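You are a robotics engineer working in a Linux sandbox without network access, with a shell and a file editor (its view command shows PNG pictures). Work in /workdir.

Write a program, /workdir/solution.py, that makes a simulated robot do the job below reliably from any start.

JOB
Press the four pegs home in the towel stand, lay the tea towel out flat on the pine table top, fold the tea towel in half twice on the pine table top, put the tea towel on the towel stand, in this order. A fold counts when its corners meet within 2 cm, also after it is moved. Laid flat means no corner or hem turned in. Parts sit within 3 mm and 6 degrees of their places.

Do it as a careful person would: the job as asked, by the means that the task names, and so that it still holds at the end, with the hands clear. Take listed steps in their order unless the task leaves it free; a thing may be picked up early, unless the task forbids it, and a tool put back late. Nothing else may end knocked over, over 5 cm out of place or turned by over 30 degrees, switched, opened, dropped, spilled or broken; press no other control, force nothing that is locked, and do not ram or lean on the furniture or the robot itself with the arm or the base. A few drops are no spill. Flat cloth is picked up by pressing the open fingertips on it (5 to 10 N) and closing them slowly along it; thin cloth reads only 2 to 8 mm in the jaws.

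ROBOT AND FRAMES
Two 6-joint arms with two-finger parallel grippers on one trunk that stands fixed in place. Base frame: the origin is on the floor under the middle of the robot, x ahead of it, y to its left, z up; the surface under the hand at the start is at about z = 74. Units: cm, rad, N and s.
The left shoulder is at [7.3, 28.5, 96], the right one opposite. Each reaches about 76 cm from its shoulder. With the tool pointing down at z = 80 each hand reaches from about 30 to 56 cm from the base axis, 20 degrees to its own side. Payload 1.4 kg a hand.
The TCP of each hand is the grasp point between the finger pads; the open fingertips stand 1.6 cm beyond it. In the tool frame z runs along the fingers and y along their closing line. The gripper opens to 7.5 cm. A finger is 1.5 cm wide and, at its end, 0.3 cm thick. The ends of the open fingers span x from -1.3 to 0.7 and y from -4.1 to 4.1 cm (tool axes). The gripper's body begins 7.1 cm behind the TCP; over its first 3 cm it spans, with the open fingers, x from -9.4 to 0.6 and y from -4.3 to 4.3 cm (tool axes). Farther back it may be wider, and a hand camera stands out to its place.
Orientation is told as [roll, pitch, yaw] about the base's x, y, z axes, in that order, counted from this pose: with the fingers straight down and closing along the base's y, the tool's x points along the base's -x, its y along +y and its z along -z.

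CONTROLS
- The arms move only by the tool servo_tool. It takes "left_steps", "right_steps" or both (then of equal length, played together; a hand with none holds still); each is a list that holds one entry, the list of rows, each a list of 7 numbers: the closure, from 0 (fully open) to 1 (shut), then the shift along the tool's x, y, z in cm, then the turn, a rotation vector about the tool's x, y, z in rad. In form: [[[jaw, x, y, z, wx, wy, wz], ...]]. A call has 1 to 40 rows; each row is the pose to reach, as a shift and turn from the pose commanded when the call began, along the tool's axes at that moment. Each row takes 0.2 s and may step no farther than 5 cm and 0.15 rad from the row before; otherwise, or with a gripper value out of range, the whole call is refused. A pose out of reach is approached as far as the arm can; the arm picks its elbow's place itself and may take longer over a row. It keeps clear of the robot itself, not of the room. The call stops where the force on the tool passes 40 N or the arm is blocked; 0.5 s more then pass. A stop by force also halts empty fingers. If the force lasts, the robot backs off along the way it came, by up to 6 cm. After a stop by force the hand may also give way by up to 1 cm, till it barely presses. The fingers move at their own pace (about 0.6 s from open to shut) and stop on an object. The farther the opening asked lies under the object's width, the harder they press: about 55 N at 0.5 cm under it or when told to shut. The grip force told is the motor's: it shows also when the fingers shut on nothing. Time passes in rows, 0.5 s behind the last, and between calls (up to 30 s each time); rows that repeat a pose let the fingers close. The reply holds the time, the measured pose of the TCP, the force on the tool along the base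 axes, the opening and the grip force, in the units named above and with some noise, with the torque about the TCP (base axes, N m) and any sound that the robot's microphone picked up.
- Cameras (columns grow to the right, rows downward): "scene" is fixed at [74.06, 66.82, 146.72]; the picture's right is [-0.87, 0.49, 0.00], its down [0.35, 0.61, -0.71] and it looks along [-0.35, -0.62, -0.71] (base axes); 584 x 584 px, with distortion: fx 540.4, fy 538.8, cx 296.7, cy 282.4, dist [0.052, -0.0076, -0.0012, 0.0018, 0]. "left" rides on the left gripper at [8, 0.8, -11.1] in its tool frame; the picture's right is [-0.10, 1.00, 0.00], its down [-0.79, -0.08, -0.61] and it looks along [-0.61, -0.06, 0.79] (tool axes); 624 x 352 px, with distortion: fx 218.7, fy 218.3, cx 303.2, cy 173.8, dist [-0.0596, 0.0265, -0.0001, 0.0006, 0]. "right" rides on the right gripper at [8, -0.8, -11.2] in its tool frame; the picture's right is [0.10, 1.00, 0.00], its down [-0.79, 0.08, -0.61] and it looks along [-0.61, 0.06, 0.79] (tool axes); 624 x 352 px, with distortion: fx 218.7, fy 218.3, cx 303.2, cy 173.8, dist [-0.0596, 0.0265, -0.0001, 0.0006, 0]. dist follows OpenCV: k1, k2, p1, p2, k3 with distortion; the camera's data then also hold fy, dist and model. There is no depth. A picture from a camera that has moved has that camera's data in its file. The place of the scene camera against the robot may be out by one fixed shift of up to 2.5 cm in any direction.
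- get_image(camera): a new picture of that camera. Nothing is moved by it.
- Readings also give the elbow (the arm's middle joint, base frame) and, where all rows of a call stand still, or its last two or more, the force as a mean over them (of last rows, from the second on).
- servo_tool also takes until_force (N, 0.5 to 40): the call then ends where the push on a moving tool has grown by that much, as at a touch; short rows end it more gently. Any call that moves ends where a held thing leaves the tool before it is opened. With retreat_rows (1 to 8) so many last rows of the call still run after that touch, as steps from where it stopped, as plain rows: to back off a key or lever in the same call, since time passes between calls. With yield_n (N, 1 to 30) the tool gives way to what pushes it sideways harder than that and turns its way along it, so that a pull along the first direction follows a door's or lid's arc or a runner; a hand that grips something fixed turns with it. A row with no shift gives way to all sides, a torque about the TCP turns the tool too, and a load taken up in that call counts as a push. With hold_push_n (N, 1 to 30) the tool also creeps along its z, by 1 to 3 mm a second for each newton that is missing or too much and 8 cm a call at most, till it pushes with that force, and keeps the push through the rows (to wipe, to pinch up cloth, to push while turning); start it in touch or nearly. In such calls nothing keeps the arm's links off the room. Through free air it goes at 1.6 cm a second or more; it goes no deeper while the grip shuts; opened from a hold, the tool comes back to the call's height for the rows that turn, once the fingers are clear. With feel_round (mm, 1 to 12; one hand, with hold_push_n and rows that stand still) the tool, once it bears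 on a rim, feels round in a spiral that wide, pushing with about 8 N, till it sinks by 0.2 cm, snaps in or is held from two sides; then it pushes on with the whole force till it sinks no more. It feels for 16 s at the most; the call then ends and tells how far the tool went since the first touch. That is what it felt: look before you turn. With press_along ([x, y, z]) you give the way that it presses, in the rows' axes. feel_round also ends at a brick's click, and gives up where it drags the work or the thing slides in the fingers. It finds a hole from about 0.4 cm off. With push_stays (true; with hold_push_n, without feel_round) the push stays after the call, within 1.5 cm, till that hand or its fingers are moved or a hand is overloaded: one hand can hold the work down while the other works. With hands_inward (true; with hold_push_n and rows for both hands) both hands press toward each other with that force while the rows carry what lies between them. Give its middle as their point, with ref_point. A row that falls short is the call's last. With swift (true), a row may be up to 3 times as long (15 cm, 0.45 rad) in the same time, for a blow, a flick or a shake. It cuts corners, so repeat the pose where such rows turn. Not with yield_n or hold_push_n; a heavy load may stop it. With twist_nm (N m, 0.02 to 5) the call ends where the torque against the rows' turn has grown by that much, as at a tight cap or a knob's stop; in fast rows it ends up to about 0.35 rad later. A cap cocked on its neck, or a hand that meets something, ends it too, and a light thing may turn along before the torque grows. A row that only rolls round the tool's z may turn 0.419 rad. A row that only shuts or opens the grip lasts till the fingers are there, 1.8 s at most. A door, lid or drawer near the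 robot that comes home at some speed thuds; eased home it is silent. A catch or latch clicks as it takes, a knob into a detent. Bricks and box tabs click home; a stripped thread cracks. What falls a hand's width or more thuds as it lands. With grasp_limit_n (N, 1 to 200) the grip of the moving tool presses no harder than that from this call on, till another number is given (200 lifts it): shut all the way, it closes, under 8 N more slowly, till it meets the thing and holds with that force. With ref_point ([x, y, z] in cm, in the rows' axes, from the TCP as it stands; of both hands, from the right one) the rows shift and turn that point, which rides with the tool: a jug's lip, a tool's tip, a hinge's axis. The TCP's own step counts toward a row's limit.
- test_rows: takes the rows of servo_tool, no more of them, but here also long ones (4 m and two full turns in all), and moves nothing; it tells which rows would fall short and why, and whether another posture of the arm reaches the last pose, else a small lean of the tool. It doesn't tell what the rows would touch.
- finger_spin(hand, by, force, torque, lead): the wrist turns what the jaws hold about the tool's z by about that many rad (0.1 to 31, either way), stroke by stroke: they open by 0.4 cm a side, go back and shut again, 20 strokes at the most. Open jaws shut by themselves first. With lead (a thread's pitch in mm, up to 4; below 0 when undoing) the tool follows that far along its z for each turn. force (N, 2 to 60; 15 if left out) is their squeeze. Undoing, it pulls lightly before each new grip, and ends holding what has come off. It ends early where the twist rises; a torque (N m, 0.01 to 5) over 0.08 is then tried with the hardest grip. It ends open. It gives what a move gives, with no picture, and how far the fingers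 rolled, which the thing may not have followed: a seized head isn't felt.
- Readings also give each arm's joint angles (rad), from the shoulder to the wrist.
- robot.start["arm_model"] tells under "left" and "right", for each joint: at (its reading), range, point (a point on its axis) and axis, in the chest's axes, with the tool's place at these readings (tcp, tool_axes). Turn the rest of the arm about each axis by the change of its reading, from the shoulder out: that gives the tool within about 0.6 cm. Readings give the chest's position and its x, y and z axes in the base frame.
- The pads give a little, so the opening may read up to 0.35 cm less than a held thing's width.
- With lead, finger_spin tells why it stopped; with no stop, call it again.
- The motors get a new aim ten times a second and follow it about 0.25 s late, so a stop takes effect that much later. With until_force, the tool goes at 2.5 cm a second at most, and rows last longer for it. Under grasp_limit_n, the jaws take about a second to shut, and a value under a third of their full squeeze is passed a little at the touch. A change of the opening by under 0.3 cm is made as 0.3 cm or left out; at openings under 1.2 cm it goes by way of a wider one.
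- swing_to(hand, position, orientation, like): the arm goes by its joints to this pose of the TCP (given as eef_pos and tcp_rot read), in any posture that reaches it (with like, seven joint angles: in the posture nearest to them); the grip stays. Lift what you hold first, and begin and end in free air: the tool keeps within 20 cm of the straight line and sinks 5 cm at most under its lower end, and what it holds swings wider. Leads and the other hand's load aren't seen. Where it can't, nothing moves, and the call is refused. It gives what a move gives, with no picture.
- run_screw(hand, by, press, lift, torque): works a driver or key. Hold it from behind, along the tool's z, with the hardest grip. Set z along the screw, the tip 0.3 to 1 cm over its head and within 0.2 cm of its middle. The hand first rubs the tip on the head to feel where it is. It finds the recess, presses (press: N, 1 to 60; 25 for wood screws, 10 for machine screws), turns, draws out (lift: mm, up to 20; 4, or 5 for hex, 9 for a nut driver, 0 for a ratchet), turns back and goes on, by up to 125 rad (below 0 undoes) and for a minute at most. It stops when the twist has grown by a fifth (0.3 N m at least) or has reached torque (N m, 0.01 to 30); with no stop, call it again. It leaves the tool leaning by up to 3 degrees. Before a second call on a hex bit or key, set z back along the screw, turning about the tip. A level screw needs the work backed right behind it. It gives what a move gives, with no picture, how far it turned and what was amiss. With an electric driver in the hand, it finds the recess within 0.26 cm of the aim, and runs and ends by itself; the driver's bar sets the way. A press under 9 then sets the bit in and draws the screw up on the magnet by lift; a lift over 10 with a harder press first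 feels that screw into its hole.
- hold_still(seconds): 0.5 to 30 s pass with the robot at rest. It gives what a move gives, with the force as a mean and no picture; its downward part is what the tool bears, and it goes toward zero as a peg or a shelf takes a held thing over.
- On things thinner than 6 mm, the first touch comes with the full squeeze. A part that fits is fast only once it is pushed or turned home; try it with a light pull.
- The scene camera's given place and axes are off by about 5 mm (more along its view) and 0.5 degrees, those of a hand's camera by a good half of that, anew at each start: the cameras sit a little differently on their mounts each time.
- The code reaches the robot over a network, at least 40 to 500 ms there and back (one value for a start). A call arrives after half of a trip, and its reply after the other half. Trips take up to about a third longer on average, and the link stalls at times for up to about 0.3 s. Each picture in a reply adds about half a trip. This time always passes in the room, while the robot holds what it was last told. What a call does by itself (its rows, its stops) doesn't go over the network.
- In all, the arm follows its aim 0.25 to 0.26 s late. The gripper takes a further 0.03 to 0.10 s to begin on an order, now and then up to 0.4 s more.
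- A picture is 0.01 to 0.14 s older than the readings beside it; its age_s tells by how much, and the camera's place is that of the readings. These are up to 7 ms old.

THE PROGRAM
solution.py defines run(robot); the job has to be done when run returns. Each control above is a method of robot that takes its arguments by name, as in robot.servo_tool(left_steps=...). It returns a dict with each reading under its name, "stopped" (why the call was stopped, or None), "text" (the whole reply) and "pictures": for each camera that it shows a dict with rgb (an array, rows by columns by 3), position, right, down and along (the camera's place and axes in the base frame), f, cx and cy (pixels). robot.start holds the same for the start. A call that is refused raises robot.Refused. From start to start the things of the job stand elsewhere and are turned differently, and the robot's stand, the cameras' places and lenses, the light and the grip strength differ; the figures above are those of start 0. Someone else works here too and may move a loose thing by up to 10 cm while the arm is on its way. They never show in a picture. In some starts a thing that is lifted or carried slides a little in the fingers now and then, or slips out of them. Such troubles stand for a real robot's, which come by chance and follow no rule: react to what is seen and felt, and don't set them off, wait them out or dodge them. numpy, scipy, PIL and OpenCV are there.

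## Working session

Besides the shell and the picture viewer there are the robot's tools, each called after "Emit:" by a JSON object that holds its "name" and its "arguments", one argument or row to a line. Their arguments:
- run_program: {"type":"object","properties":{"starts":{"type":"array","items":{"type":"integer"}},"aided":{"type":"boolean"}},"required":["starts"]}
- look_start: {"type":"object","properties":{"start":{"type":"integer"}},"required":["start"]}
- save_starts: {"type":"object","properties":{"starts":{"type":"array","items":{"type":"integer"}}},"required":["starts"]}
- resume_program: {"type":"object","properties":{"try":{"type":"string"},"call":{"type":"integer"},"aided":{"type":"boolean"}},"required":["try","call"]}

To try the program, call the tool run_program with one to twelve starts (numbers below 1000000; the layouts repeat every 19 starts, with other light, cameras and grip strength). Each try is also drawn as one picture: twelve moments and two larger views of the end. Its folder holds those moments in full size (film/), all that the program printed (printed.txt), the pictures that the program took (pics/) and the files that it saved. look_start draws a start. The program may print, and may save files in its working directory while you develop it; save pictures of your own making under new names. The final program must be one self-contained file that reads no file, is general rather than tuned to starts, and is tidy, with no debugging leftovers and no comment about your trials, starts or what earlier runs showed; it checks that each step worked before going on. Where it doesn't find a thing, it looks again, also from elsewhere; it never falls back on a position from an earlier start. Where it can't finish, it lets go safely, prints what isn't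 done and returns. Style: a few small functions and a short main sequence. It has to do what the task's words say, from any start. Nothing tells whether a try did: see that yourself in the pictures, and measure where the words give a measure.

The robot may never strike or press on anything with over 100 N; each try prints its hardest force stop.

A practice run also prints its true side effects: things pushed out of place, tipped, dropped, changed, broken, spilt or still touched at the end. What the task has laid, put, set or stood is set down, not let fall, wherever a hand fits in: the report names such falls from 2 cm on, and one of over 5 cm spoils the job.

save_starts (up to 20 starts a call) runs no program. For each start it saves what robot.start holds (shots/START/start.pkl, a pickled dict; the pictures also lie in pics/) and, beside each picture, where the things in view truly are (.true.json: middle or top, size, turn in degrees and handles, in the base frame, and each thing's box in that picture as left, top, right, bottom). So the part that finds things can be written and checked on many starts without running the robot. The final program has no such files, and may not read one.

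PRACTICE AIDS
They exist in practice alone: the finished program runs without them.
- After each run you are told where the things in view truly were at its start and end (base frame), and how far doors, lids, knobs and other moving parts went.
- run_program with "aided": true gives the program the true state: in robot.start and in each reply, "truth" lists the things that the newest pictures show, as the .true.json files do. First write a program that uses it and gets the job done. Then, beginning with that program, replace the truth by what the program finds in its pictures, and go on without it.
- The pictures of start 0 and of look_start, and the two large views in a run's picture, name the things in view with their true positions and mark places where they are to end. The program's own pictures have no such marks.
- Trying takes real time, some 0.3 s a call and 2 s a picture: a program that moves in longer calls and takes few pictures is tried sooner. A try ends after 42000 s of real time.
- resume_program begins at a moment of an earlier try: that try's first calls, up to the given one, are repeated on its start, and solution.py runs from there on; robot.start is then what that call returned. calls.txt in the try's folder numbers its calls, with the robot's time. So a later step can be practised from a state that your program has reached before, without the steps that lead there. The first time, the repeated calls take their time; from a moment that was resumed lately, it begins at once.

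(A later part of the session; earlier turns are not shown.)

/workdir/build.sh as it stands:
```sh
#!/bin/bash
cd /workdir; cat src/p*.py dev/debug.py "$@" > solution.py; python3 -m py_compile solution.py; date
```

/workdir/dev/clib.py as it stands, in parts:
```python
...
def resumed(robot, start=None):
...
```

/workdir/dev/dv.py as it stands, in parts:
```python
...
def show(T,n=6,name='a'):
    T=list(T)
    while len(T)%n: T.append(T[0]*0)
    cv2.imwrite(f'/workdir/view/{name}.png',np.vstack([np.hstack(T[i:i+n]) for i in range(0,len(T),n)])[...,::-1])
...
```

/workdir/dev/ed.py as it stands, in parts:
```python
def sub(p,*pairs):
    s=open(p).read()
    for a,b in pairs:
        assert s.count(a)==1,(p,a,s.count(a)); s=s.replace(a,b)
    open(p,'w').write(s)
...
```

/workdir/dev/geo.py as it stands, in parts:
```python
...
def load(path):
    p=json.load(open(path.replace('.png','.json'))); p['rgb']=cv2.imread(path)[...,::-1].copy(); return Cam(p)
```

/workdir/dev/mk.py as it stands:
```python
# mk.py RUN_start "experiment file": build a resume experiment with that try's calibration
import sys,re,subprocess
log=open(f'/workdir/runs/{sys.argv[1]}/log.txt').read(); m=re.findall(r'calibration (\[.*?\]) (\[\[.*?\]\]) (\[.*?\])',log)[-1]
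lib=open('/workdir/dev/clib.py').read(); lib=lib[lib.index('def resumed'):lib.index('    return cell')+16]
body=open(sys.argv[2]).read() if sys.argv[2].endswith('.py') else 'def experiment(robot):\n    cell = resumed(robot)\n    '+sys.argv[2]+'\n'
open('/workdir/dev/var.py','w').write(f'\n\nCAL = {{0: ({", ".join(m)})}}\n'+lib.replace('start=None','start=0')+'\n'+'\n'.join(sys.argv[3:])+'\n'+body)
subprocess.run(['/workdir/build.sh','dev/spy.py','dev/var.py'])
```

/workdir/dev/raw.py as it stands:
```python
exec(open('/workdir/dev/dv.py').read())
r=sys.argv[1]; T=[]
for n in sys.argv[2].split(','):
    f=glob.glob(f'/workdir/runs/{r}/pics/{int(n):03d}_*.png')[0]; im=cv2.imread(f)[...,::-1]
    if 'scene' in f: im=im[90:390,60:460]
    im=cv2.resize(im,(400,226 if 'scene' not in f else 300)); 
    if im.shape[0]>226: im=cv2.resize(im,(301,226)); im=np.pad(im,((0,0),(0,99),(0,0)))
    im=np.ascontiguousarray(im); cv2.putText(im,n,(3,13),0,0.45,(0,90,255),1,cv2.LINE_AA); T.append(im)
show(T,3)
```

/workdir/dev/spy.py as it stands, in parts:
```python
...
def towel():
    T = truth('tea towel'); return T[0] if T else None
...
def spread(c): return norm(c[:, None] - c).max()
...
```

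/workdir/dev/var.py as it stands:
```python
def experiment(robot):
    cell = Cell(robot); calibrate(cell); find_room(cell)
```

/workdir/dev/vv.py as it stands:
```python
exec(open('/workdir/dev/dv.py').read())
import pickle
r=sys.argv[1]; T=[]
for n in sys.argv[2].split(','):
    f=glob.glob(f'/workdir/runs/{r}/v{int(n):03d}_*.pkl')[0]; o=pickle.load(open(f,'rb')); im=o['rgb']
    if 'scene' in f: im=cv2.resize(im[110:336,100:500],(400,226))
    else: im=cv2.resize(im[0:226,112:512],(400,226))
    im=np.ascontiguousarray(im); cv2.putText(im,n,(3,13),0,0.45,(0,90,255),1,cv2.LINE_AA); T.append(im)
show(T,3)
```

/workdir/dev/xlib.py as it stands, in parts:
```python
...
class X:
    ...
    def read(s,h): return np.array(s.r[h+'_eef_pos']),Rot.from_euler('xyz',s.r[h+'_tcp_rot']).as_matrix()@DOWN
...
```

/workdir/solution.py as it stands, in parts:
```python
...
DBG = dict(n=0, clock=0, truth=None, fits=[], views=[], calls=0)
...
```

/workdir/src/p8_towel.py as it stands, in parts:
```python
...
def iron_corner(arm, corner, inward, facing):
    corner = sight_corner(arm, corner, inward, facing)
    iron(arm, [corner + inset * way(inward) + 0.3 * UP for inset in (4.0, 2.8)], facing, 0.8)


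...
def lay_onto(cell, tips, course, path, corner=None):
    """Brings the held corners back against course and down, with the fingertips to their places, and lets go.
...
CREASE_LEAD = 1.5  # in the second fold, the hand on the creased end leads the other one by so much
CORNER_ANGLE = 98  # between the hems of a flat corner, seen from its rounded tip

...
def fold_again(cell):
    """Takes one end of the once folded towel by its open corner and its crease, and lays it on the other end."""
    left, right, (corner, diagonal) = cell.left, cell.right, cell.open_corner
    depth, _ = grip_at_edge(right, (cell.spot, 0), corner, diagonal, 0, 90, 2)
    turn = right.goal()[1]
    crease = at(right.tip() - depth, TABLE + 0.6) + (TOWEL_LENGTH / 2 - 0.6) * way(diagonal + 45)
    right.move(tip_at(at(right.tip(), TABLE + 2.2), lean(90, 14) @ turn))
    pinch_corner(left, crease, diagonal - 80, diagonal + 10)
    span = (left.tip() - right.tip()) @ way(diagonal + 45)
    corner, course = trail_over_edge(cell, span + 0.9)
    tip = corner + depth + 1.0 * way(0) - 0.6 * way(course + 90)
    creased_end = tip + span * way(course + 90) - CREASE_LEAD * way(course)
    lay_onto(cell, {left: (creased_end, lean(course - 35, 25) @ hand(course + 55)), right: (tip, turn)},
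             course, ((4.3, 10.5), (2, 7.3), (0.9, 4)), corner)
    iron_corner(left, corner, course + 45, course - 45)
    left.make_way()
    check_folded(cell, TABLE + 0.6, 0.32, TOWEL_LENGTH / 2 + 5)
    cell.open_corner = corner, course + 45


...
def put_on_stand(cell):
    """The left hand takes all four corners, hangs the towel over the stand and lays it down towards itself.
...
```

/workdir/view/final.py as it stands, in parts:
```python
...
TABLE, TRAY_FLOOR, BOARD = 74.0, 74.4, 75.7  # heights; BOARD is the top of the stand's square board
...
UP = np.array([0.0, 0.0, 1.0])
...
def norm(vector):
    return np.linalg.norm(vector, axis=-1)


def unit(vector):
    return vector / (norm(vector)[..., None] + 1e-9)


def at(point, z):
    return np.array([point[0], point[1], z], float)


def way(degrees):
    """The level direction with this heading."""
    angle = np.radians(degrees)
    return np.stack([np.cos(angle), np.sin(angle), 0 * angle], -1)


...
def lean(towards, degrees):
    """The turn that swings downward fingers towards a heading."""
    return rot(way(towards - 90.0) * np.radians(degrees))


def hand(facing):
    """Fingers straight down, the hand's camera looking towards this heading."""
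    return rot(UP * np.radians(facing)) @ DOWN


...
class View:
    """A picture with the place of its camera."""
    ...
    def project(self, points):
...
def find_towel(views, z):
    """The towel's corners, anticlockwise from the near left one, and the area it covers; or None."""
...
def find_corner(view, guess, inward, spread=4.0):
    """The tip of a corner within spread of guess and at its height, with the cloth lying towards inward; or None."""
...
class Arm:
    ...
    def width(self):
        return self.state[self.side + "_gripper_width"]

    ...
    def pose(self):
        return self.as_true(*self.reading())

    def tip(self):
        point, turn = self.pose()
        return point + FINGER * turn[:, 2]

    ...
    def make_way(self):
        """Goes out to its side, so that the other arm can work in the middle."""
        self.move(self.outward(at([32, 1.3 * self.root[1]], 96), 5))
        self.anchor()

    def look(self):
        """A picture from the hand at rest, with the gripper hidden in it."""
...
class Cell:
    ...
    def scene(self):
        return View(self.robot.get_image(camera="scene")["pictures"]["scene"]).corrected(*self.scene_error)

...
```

Emit:
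{"name": "run_program", "arguments": {
  "starts": [310],
  "aided": true
}}

```text
start 310: the program ran to its end; ended at 43 s after 29 calls; force stops 0; side effects: none; picture: runs/144_start310/film.png
truly, at the start (base frame, cm): towel stand middle [50.0, 33.9, 74.8], turned -97.0 degrees; pine peg middle [35.8, -19.5, 77.4], turned -89.0 degrees; pine peg middle [35.9, -24.7, 77.4], turned -89.0 degrees; pine peg middle [36.0, -29.9, 77.4], turned -89.0 degrees; pine peg middle [36.0, -35.1, 77.4], turned -89.0 degrees; tea towel middle [58.4, -30.1, 75.2], its own corners [[44.1, -16.2, 74.1], [46.0, -40.5, 74.1], [71.2, -42.8, 74.1], [70.9, -19.5, 74.1]], 48% lying open; pine table top top [69.5, 40.0, 74.0], turned -90.0 degrees; towel stand top [50.0, 33.9, 75.7], turned -97.0 degrees; peg tray middle [35.9, -27.3, 74.6], turned -89.0 degrees
truly, at the end (base frame, cm): towel stand middle [50.0, 33.9, 74.8], turned -97.0 degrees; pine peg middle [35.8, -19.5, 77.4], turned -89.0 degrees; pine peg middle [35.9, -24.7, 77.4], turned -89.0 degrees; pine peg middle [36.0, -29.9, 77.4], turned -89.0 degrees; pine peg middle [36.0, -35.1, 77.4], turned -89.0 degrees; tea towel middle [58.4, -30.1, 75.2], its own corners [[44.1, -16.2, 74.1], [46.0, -40.5, 74.1], [71.2, -42.8, 74.1], [70.9, -19.5, 74.1]], 48% lying open; pine table top top [69.5, 40.0, 74.0], turned -90.0 degrees; towel stand top [50.0, 33.9, 75.7], turned -97.0 degrees; peg tray middle [35.9, -27.3, 74.6], turned -89.0 degrees
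real s 31
```

```bash
cd /workdir; cp runs/144_start310/log.txt runs/138_start310/log.txt; cat runs/144_start310/log.txt | cut -c1-200 | tail -2; cat > dev/x_h.py <<'E'
def own():
    return np.array(towel()['own_corners']) if towel() else None


def experiment(robot):
    cell = resumed(robot)
    cell.scene(); log('X own', own(), towel()['corners'], 'tips', cell.left.tip(), cell.right.tip(), cell.left.width(), cell.right.width())
    v = cell.right.look(); log('X own', own())
    c = own(); a = cell.right
    log('X jaws', (c - a.tip()) @ a.pose()[1], 'turn', a.pose()[1])
    log('X seen', find_corner(v, at(c[2], TABLE), 31, 3.5))
    v = cell.left.look()
E
python3 dev/mk.py 138_start310 dev/x_h.py; sed -n 478,496p runs/138_start310/calls.txt | tr '\n' ';'
```

```text
  25.9 c18 p6 calibration [50.21, 34.45, -6.43] [[0.08, 0.06, 0.2], [-0.29, 2.18, -0.18], [0.43, 2.74, 0.61]] [0.63, -0.18, -0.44] 8.2 [4, 4, 4, 3, 3] [50.0, 33.9, 74.8]
  42.8 c29 p10 room [29.54, -7.5, 74.0] [48.0, -45.3, 74.0]
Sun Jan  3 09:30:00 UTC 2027
478 705.6 s get_image;479 706.9 s hold_still;480 707.1 s get_image;481 710.5 s servo_tool;482 711.6 s hold_still;483 711.8 s get_image;484 713.1 s servo_tool;485 714.2 s servo_tool;486 715.3 s servo_tool;487 716.4 s servo_tool;488 717.6 s servo_tool;489 720.1 s servo_tool;490 724.0 s servo_tool;491 726.2 s servo_tool;492 728.9 s servo_tool;493 732.6 s servo_tool;494 733.7 s hold_still;495 733.9 s get_image;496 735.4 s servo_tool;
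```

Emit:
{"name": "resume_program", "arguments": {
  "try": "138_start310",
  "call": 483,
  "aided": true
}}

```text
start 310: the program ran to its end; ended at 715 s after 6 calls; force stops 0; side effects: tea towel is still touched; picture: runs/145_start310/film.png
truly, at the start (base frame, cm): towel stand middle [50.0, 33.9, 74.8], turned -97.0 degrees; pine peg middle [35.8, -19.5, 77.4], turned -89.0 degrees; pine peg middle [35.9, -24.7, 77.4], turned -89.0 degrees; pine peg middle [36.0, -29.9, 77.4], turned -89.0 degrees; pine peg middle [36.0, -35.1, 77.4], turned -89.0 degrees; tea towel middle [58.4, -30.1, 75.2], its own corners [[44.1, -16.2, 74.1], [46.0, -40.5, 74.1], [71.2, -42.8, 74.1], [70.9, -19.5, 74.1]], 48% lying open; pine table top top [69.5, 40.0, 74.0], turned -90.0 degrees; towel stand top [50.0, 33.9, 75.7], turned -97.0 degrees; peg tray middle [35.9, -27.3, 74.6], turned -89.0 degrees
truly, at the end (base frame, cm): towel stand middle [49.8, 33.9, 74.8], turned -96.0 degrees; pine peg middle [60.6, 20.4, 77.5], turned -34.0 degrees; pine peg middle [63.3, 44.7, 77.5], turned -2.0 degrees; pine peg middle [39.0, 47.3, 77.5], turned 19.0 degrees; pine peg middle [36.3, 23.1, 77.5], turned -6.0 degrees; tea towel middle [38.7, -3.5, 74.7], its own corners [[31.5, -10.4, 79.8], [28.5, -10.0, 74.1], [28.7, -9.8, 74.2], [31.4, -9.9, 79.8]], 27% lying open; pine table top top [69.5, 40.0, 74.0], turned -90.0 degrees; towel stand top [49.8, 33.9, 75.7], turned -96.0 degrees; peg tray middle [35.9, -27.3, 74.6], turned -89.0 degrees
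real s 12
```

```bash
cd /workdir; grep " X \|!!\|Trouble\|Error" runs/145_start310/log.txt | cut -c1-500; python3 dev/vv.py 145_start310 1,2,3
```

```text
   0.0 c2 p1 X own [[31.5, -10.4, 79.8], [28.5, -10.0, 74.1], [28.7, -9.8, 74.2], [31.4, -9.9, 79.8]] [[44.5, -15.0, 74.1], [47.9, 4.6, 76.1], [33.4, 9.3, 74.8], [28.5, -10.0, 74.1]] tips [34.09, 4.14, 78.23] [32.64, -8.88, 78.02] 0.15 0.24
 713.4 c4 p2 X own [[31.5, -10.4, 79.8], [28.5, -10.0, 74.1], [28.7, -9.8, 74.2], [31.4, -9.9, 79.8]]
 713.4 c4 p2 X jaws [[1.51, 0.07, -2.12], [1.12, 5.56, 1.25], [0.92, 5.34, 1.27], [1.01, 0.15, -2.17]] turn [[0.0, -0.86, 0.51], [-1.0, -0.0, 0.01], [-0.0, -0.51, -0.86]]
 713.4 c4 p2 X seen [28.97, -9.5, 74.0]
```

View /workdir/view/a.png

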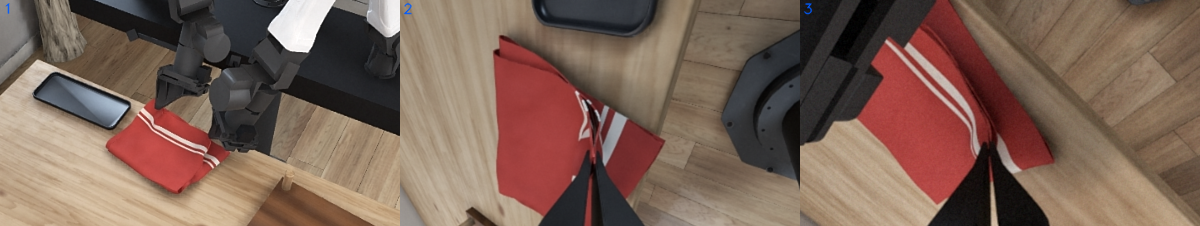

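```bash
cd /workdir; python3 dev/raw.py 138_start310 481,491,507,512,521,523; python3 - <<'E'
import json,glob,numpy as np
for r in ('133','137'):
  for d in sorted(glob.glob(f'/workdir/runs/{r}_start*')):
    D=[json.loads(l) for l in open(d+'/data.jsonl')]
    t=[x for x in D if x['kind']=='tl0' and x['fold']==2]
    if t: print(d[-3:],{k:v for k,v in t[0].items() if k not in('kind','n','c','fold')}) if d[-3:] in('287','288') else None
E
```

```text
287 {'course': -11.44, 'Lt': [34.0, 7.94], 'Rt': [32.4, -7.57], 'corner': [29.57, -8.15]}
288 {'course': -16.65, 'Lt': [36.7, 9.84], 'Rt': [33.73, -5.32], 'corner': [30.95, -5.88]}
```

View /workdir/view/a.png

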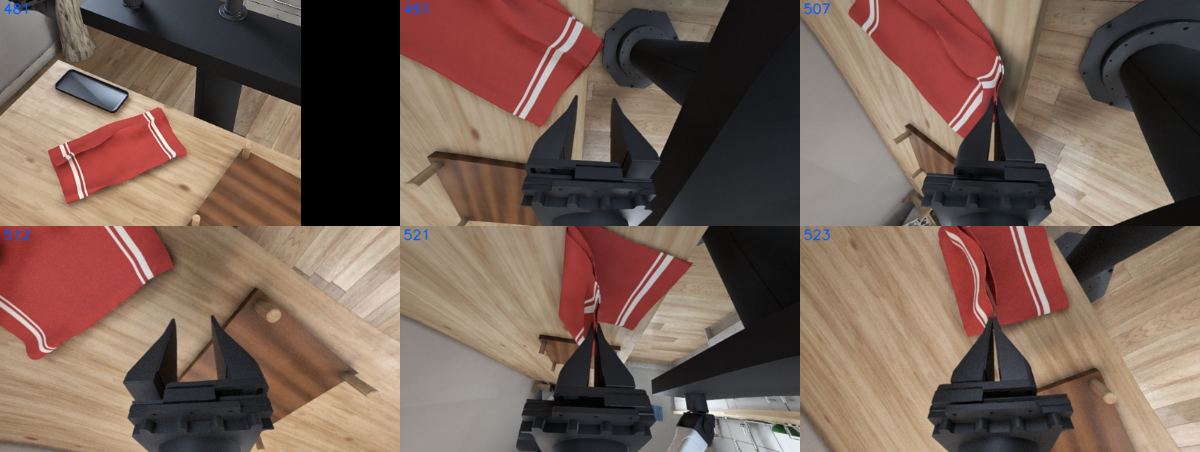

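```bash
cd /workdir; cat > dev/wd.py <<'E'
import json,glob,re,sys,numpy as np
for r in sys.argv[1:]:
  for d in sorted(glob.glob(f'/workdir/runs/{r}_start*')):
    try: D=[json.loads(l) for l in open(d+'/data.jsonl')]
    except: continue
    L=open(d+'/log.txt').read(); f=re.findall(r'folded (\S+) (\[.*?\])',L); ro=re.findall(r'rolled (\S+) (\S+)',L)
    f1=[x for x in D if x['kind']=='fold1']; f2=[x for x in D if x['kind']=='fold2']; e=[x for x in D if x['kind']=='end']; t=[x for x in D if x['kind']=='tl0' and x['fold']==2]
    if not f or not f2: continue
    m=np.array(f2[-1]['miss']); sp=''
    if t: c=np.radians(t[0]['course']+90); sp=round((np.array(t[0]['Lt'])-t[0]['Rt'])@[np.cos(c),np.sin(c)],1)
    print(d[-12:].replace('_start',':'),f[0][0],f[0][1],'rolled',*(ro[-1] if ro else ''),'span',sp,'AD1',f1[-1]['AD'][0],'AD2',round(m[0,1]-m[3,1],1),'BC1',f1[-1]['BC'][0],'BC2',round(m[1,1]-m[2,1],1),'end',e[-1].get('worst') if e else '')
E
python3 dev/wd.py 133 137 | cut -c1-150; cat > /tmp/a.py <<'E'
exec(open('/workdir/dev/dv.py').read())
for s in range(299,311):
    fs=sorted(glob.glob(f'/workdir/runs/138_start{s}/pics/*scene.png'))
    for f in fs[::-1]:
        p=json.load(open(f[:-3]+'json')); p['rgb']=cv2.imread(f)[...,::-1]; r=find_towel([View(p)],TABLE+.3)
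        if r and 0.4<r[1]/1360<0.6: print(s,f[-13:-10],round(r[1]/1360,3),norm(r[0]-np.roll(r[0],-1,0)).round(1)); break
E
python3 /tmp/a.py
```

```text
133:234 0.47 [18.52, 33.11, 19.05, 33.3] rolled 14.82 13.08 span 15.1 AD1 -0.35 AD2 -0.6 BC1 1.11 BC2 0.3 end 1.19
133:257 0.45 [18.63, 33.25, 19.07, 31.49] rolled 14.8 12.96 span 15.3 AD1 -0.6 AD2 -0.7 BC1 0.63 BC2 0.2 end 0.97
133:259 0.47 [18.52, 33.06, 19.14, 33.46] rolled 14.88 13.02 span 15.0 AD1 -0.81 AD2 -1.6 BC1 0.12 BC2 -0.5 end 1.99
133:262 0.5 [19.72, 33.19, 19.77, 34.27] rolled 14.82 12.59 span 15.9 AD1 -0.25 AD2 -0.5 BC1 0.73 BC2 0.7 end 1.52
133:269 0.5 [19.62, 33.27, 19.86, 34.06] rolled 14.73 12.81 span 14.8 AD1 -0.54 AD2 -1.4 BC1 1.08 BC2 -0.4 end 2.81
133:273 0.47 [18.16, 33.54, 18.97, 33.39] rolled 14.84 12.84 span 16.0 AD1 0.68 AD2 0.2 BC1 0.18 BC2 0.5 end 1.3
133:279 0.48 [19.06, 33.63, 19.05, 32.74] rolled 15.01 12.87 span 15.5 AD1 1.21 AD2 0.4 BC1 0.82 BC2 0.9 end 1.52
133:281 0.51 [19.62, 31.95, 20.25, 32.96] rolled 14.86 12.85 span 16.1 AD1 1.11 AD2 0.4 BC1 0.53 BC2 0.2 end 2.53
133:283 0.53 [19.52, 33.62, 20.65, 32.72] rolled 14.71 12.9 span 15.8 AD1 1.49 AD2 1.1 BC1 0.62 BC2 0.5 end 
133:284 0.48 [17.94, 33.57, 19.09, 33.78] rolled 14.89 13.08 span 14.7 AD1 0.15 AD2 -1.4 BC1 0.33 BC2 -0.6 end 2.16
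133:285 0.48 [18.46, 33.25, 19.43, 33.5] rolled 14.76 12.79 span 15.3 AD1 -0.18 AD2 -0.6 BC1 0.06 BC2 -0.4 end 1.58
133:286 0.47 [17.8, 33.8, 18.83, 32.72] rolled 14.6 13.17 span 14.8 AD1 0.41 AD2 -0.8 BC1 0.98 BC2 1.7 end 
137:287 0.5 [19.08, 34.56, 19.43, 34.37] rolled 13.98 13.6 span 15.5 AD1 0.12 AD2 -0.7 BC1 0.57 BC2 -0.1 end 1.27
137:288 0.49 [20.02, 33.12, 19.68, 34.36] rolled 13.54 13.78 span 15.4 AD1 -0.79 AD2 -0.9 BC1 0.13 BC2 -0.3 end 1.12
137:289 0.49 [18.85, 33.36, 19.5, 33.97] rolled 13.86 14.06 span 15.2 AD1 -0.04 AD2 -0.7 BC1 0.29 BC2 -0.4 end 0.91
137:290 0.48 [18.16, 33.82, 19.68, 33.35] rolled 13.56 14.15 span 15.7 AD1 0.0 AD2 -1.2 BC1 0.27 BC2 -0.2 end 1.61
137:291 0.48 [18.34, 33.28, 19.32, 33.49] rolled 13.18 14.25 span 15.6 AD1 0.67 AD2 -0.2 BC1 0.15 BC2 -0.3 end 1.03
137:292 0.48 [17.89, 33.54, 19.32, 33.75] rolled 13.29 14.11 span 15.6 AD1 0.41 AD2 -0.9 BC1 0.15 BC2 -0.3 end 1.11
137:293 0.48 [18.38, 33.72, 19.28, 33.8] rolled 14.01 13.88 span 15.9 AD1 0.7 AD2 0.1 BC1 0.17 BC2 0.5 end 1.26
137:294 0.49 [19.92, 31.22, 19.78, 34.35] rolled 14.07 13.48 span 14.9 AD1 -1.13 AD2 -1.4 BC1 0.89 BC2 -0.0 end 1.55
137:295 0.47 [18.97, 33.36, 19.05, 33.09] rolled 13.6 13.91 span 15.1 AD1 0.95 AD2 -0.1 BC1 0.83 BC2 1.0 end 1.35
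137:296 0.47 [18.8, 32.54, 19.05, 32.65] rolled 14.53 13.34 span 14.8 AD1 0.57 AD2 0.1 BC1 0.81 BC2 1.4 end 1.45
137:297 0.47 [18.79, 33.12, 19.23, 33.59] rolled 14.55 13.21 span 16.1 AD1 -0.6 AD2 0.0 BC1 1.07 BC2 0.6 end 0.86
137:298 0.47 [18.79, 34.17, 19.43, 32.76] rolled 14.82 13.1 span 15.2 AD1 -0.13 AD2 -1.5 BC1 0.97 BC2 -0.1 end 1.92
299 510 0.501 [19.9 34.5 19.8 33.4]
300 581 0.411 [ 6.7 35.3 29.2 54.1]
301 489 0.497 [18.4 34.4 19.4 34.6]
302 474 0.483 [18.4 33.6 19.2 33.9]
303 479 0.488 [18.5 33.5 19.5 34.2]
304 639 0.452 [12.7 37.3 22.8 26. ]
305 474 0.493 [19.5 34.3 19.4 33.2]
306 488 0.502 [18.5 34.6 20.  34.8]
307 590 0.416 [ 9.5 40.6 18.9 37.1]
308 267 0.455 [23.7 24.3 22.8 26.2]
309 598 0.493 [19.1 33.5 19.5 33.8]
310 600 0.402 [14.1 33.1 21.7 23.7]
```

```bash
cd /workdir; cat > /tmp/a.py <<'E'
exec(open('/workdir/dev/dv.py').read())
T=[]
for s in range(299,311):
    fs=sorted(glob.glob(f'/workdir/runs/138_start{s}/pics/*scene.png'))
    for f in fs:
        if int(f[-13:-10])<400: continue
        p=json.load(open(f[:-3]+'json')); p['rgb']=cv2.imread(f)[...,::-1]; v=View(p); r=find_towel([v],TABLE+.3)
        if r and 0.4<r[1]/1360<0.6 and norm(r[0]-np.roll(r[0],-1,0)).max()<36 and norm(r[0]-np.roll(r[0],-1,0))[[1,3]].min()>30:
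            print(s,f[-13:-10],round(r[1]/1360,3),norm(r[0]-np.roll(r[0],-1,0)).round(1))
            c=r[0].mean(0); u=unit(r[0][2:].sum(0)-r[0][:2].sum(0)); w=np.cross(UP,u)
            a,b=np.meshgrid(np.linspace(-20,20,300),np.linspace(12,-12,180)); g=c+a[...,None]*u+b[...,None]*w
            px=v.project(g).astype(np.float32); im=cv2.remap(v.rgb,px[...,0],px[...,1],cv2.INTER_CUBIC)
            im=np.clip(im+1.5*(im-cv2.GaussianBlur(im,(0,0),12)),0,255).astype(np.uint8); cv2.putText(im,str(s),(3,13),0,0.45,(0,90,255),1,cv2.LINE_AA); T.append(im); break
show(T,4)
E
python3 /tmp/a.py; cp /tmp/a.py dev/f1.py
```

```text
299 510 0.501 [19.9 34.5 19.8 33.4]
300 480 0.503 [19.4 33.6 19.6 34.9]
301 489 0.497 [18.4 34.4 19.4 34.6]
302 474 0.483 [18.4 33.6 19.2 33.9]
303 479 0.488 [18.5 33.5 19.5 34.2]
304 533 0.502 [18.6 34.1 19.7 34.7]
305 474 0.493 [19.5 34.3 19.4 33.2]
306 488 0.502 [18.5 34.6 20.  34.8]
307 488 0.478 [18.3 33.5 19.2 33.7]
309 598 0.493 [19.1 33.5 19.5 33.8]
310 481 0.459 [18.6 33.  18.  33.1]
```

View /workdir/view/a.png

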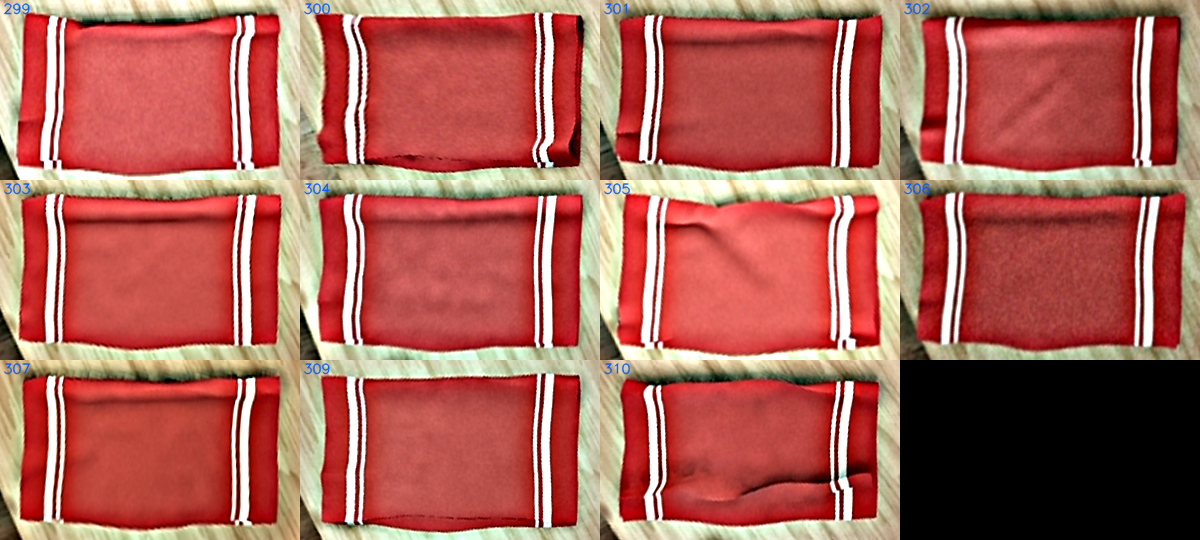

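```bash
cd /workdir; cat > dev/x_h.py <<'E'
def own():
    return np.array(towel()['own_corners']) if towel() else None


def experiment(robot):
    cell = resumed(robot); left, right = cell.left, cell.right
    cell.spot = np.array([29.54, -7.5, TABLE])
    corner, course = np.array([28.97, -9.5, TABLE]), -14
    tip = corner + [2.85, 0.57, 0]
    creased_end = tip + SPAN * way(course + 90) - CREASE_LEAD * way(course)
    lay_onto(cell, {left: (creased_end, lean(course - 35, 25) @ hand(course + 55)), right: (tip, lean(0, 31) @ hand(90))},
             course, ((0.9, 4),), corner)
    cell.scene(); log('X laid', own(), spread(own()), towel()['corners'])
    iron_corner(left, corner, course + 45, course - 45)
    left.make_way()
    cell.scene(); log('X ironed', own(), spread(own()))
    cell.open_corner = corner, course + 45
    put_on_stand(cell)
    cell.scene(); log('X end', own(), spread(own()))
E
python3 dev/mk.py 138_start310 dev/x_h.py 'SPAN=15.3'
```

```text
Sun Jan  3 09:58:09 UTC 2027
```

Emit:
{"name": "resume_program", "arguments": {
  "try": "138_start310",
  "call": 483,
  "aided": true
}}

```text
start 310: the program ran to its end; ended at 870 s after 128 calls; force stops 0; side effects: none; picture: runs/146_start310/film.png
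truly, at the start (base frame, cm): towel stand middle [50.0, 33.9, 74.8], turned -97.0 degrees; pine peg middle [35.8, -19.5, 77.4], turned -89.0 degrees; pine peg middle [35.9, -24.7, 77.4], turned -89.0 degrees; pine peg middle [36.0, -29.9, 77.4], turned -89.0 degrees; pine peg middle [36.0, -35.1, 77.4], turned -89.0 degrees; tea towel middle [58.4, -30.1, 75.2], its own corners [[44.1, -16.2, 74.1], [46.0, -40.5, 74.1], [71.2, -42.8, 74.1], [70.9, -19.5, 74.1]], 48% lying open; pine table top top [69.5, 40.0, 74.0], turned -90.0 degrees; towel stand top [50.0, 33.9, 75.7], turned -97.0 degrees; peg tray middle [35.9, -27.3, 74.6], turned -89.0 degrees
truly, at the end (base frame, cm): towel stand middle [49.8, 33.9, 74.8], turned -96.0 degrees; pine peg middle [60.6, 20.4, 77.5], turned -34.0 degrees; pine peg middle [63.3, 44.7, 77.5], turned -2.0 degrees; pine peg middle [39.0, 47.3, 77.5], turned 19.0 degrees; pine peg middle [36.3, 23.1, 77.5], turned -6.0 degrees; tea towel middle [50.5, 35.6, 76.5], its own corners [[39.1, 31.2, 76.1], [38.3, 33.5, 75.8], [38.4, 33.5, 76.0], [38.9, 33.3, 76.2]], 26% lying open; pine table top top [69.5, 40.0, 74.0], turned -90.0 degrees; towel stand top [49.8, 33.9, 75.7], turned -96.0 degrees; peg tray middle [35.9, -27.3, 74.6], turned -89.0 degrees
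real s 298
```

```bash
cd /workdir; grep " X \|!!\|Trouble\|Error\|lag\|RETRY" runs/146_start310/log.txt | cut -c1-300; python3 dev/mk.py 138_start310 dev/x_h.py 'SPAN=13.3'
```

```text
 723.6 c17 p7 lag right [-0.01, -0.68, 0.0]
 723.6 c17 p7 lag left [-1.14, 1.34, 0.0]
 738.1 c30 p14 X laid [[29.8, -11.7, 74.6], [28.6, -10.2, 74.1], [28.7, -10.0, 74.2], [28.9, -10.2, 74.5]] 2.06 [[44.6, -14.7, 74.1], [48.5, 4.9, 75.6], [32.8, 9.2, 74.7], [28.6, -10.2, 74.1]]
 759.0 c44 p18 X ironed [[29.6, -11.5, 74.5], [28.4, -10.0, 74.1], [28.5, -9.7, 74.2], [28.7, -10.0, 74.5]] 2.13
 839.6 c107 p34 lag left [-0.77, -0.04, 0.0]
 869.4 c128 p41 X end [[39.1, 31.2, 76.1], [38.3, 33.5, 75.8], [38.4, 33.5, 76.0], [38.9, 33.3, 76.2]] 2.45
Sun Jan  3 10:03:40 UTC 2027
```

Emit:
{"name": "resume_program", "arguments": {
  "try": "138_start310",
  "call": 483,
  "aided": true
}}

```text
start 310: the program ran to its end; ended at 965 s after 210 calls; force stops 0; side effects: none; picture: runs/147_start310/film.png
truly, at the start (base frame, cm): towel stand middle [50.0, 33.9, 74.8], turned -97.0 degrees; pine peg middle [35.8, -19.5, 77.4], turned -89.0 degrees; pine peg middle [35.9, -24.7, 77.4], turned -89.0 degrees; pine peg middle [36.0, -29.9, 77.4], turned -89.0 degrees; pine peg middle [36.0, -35.1, 77.4], turned -89.0 degrees; tea towel middle [58.4, -30.1, 75.2], its own corners [[44.1, -16.2, 74.1], [46.0, -40.5, 74.1], [71.2, -42.8, 74.1], [70.9, -19.5, 74.1]], 48% lying open; pine table top top [69.5, 40.0, 74.0], turned -90.0 degrees; towel stand top [50.0, 33.9, 75.7], turned -97.0 degrees; peg tray middle [35.9, -27.3, 74.6], turned -89.0 degrees
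truly, at the end (base frame, cm): towel stand middle [49.8, 33.9, 74.8], turned -96.0 degrees; pine peg middle [60.6, 20.4, 77.5], turned -34.0 degrees; pine peg middle [63.3, 44.7, 77.5], turned -2.0 degrees; pine peg middle [39.0, 47.3, 77.5], turned 19.0 degrees; pine peg middle [36.3, 23.0, 77.5], turned -6.0 degrees; tea towel middle [50.6, 33.7, 76.3], its own corners [[38.2, 30.3, 76.3], [38.6, 31.9, 75.8], [39.0, 32.1, 76.0], [38.4, 31.9, 76.2]], 27% lying open; pine table top top [69.5, 40.0, 74.0], turned -90.0 degrees; towel stand top [49.8, 33.9, 75.7], turned -96.0 degrees; peg tray middle [35.9, -27.3, 74.6], turned -89.0 degrees
real s 495
```

```bash
cd /workdir; grep " X \|!!\|Trouble\|Error\|lag\|RETRY" runs/147_start310/log.txt | cut -c1-300
```

```text
 721.3 c15 p7 lag right [0.06, -0.02, 0.0]
 721.3 c15 p7 lag left [-0.8, 0.33, 0.0]
 735.8 c28 p14 X laid [[30.0, -12.5, 74.7], [28.6, -10.1, 74.1], [28.8, -9.9, 74.3], [28.8, -11.0, 74.5]] 2.89 [[44.5, -15.1, 74.1], [48.2, 4.5, 75.9], [33.4, 9.2, 74.8], [28.8, -11.0, 74.5]]
 756.6 c42 p18 X ironed [[29.4, -12.0, 74.4], [28.2, -9.6, 74.0], [28.4, -9.3, 74.2], [28.4, -10.5, 74.4]] 2.89
 816.2 c96 p32 RETRY left behind [-0.5, 3.4, 0.0]
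 822.4 c102 p33 lag left [-0.07, -0.02, 0.0]
 934.0 c189 p55 lag left [-0.66, 0.14, 0.0]
 963.8 c210 p62 X end [[38.2, 30.3, 76.3], [38.6, 31.9, 75.8], [39.0, 32.1, 76.0], [38.4, 31.9, 76.2]] 1.99
```

```bash
cd /workdir; cat > /tmp/e.py <<'E'
exec(open('dev/ed.py').read())
sub('src/p8_towel.py',("    span = (left.tip() - right.tip()) @ way(diagonal + 45)\n","    span = max((left.tip() - right.tip()) @ way(diagonal + 45), LEAST_SPAN)\n"),
("corner + depth + 1.0 * way(0) - 0.6","corner + depth + 1.2 * way(0) - 0.6"),
("CORNER_ANGLE = 98","LEAST_SPAN = 14.8  # between the hands in the second fold, so that the end they hold has no slack\nCORNER_ANGLE = 98"))
E
python3 /tmp/e.py; python3 dev/final.py; cp view/final.py solution.py; rm -rf src_148; cp -r src src_148; grep -c "truth\|DBG" solution.py
```

```text
big find_miss 30
big shake_out 26
1552 lines ['log(']
0
```

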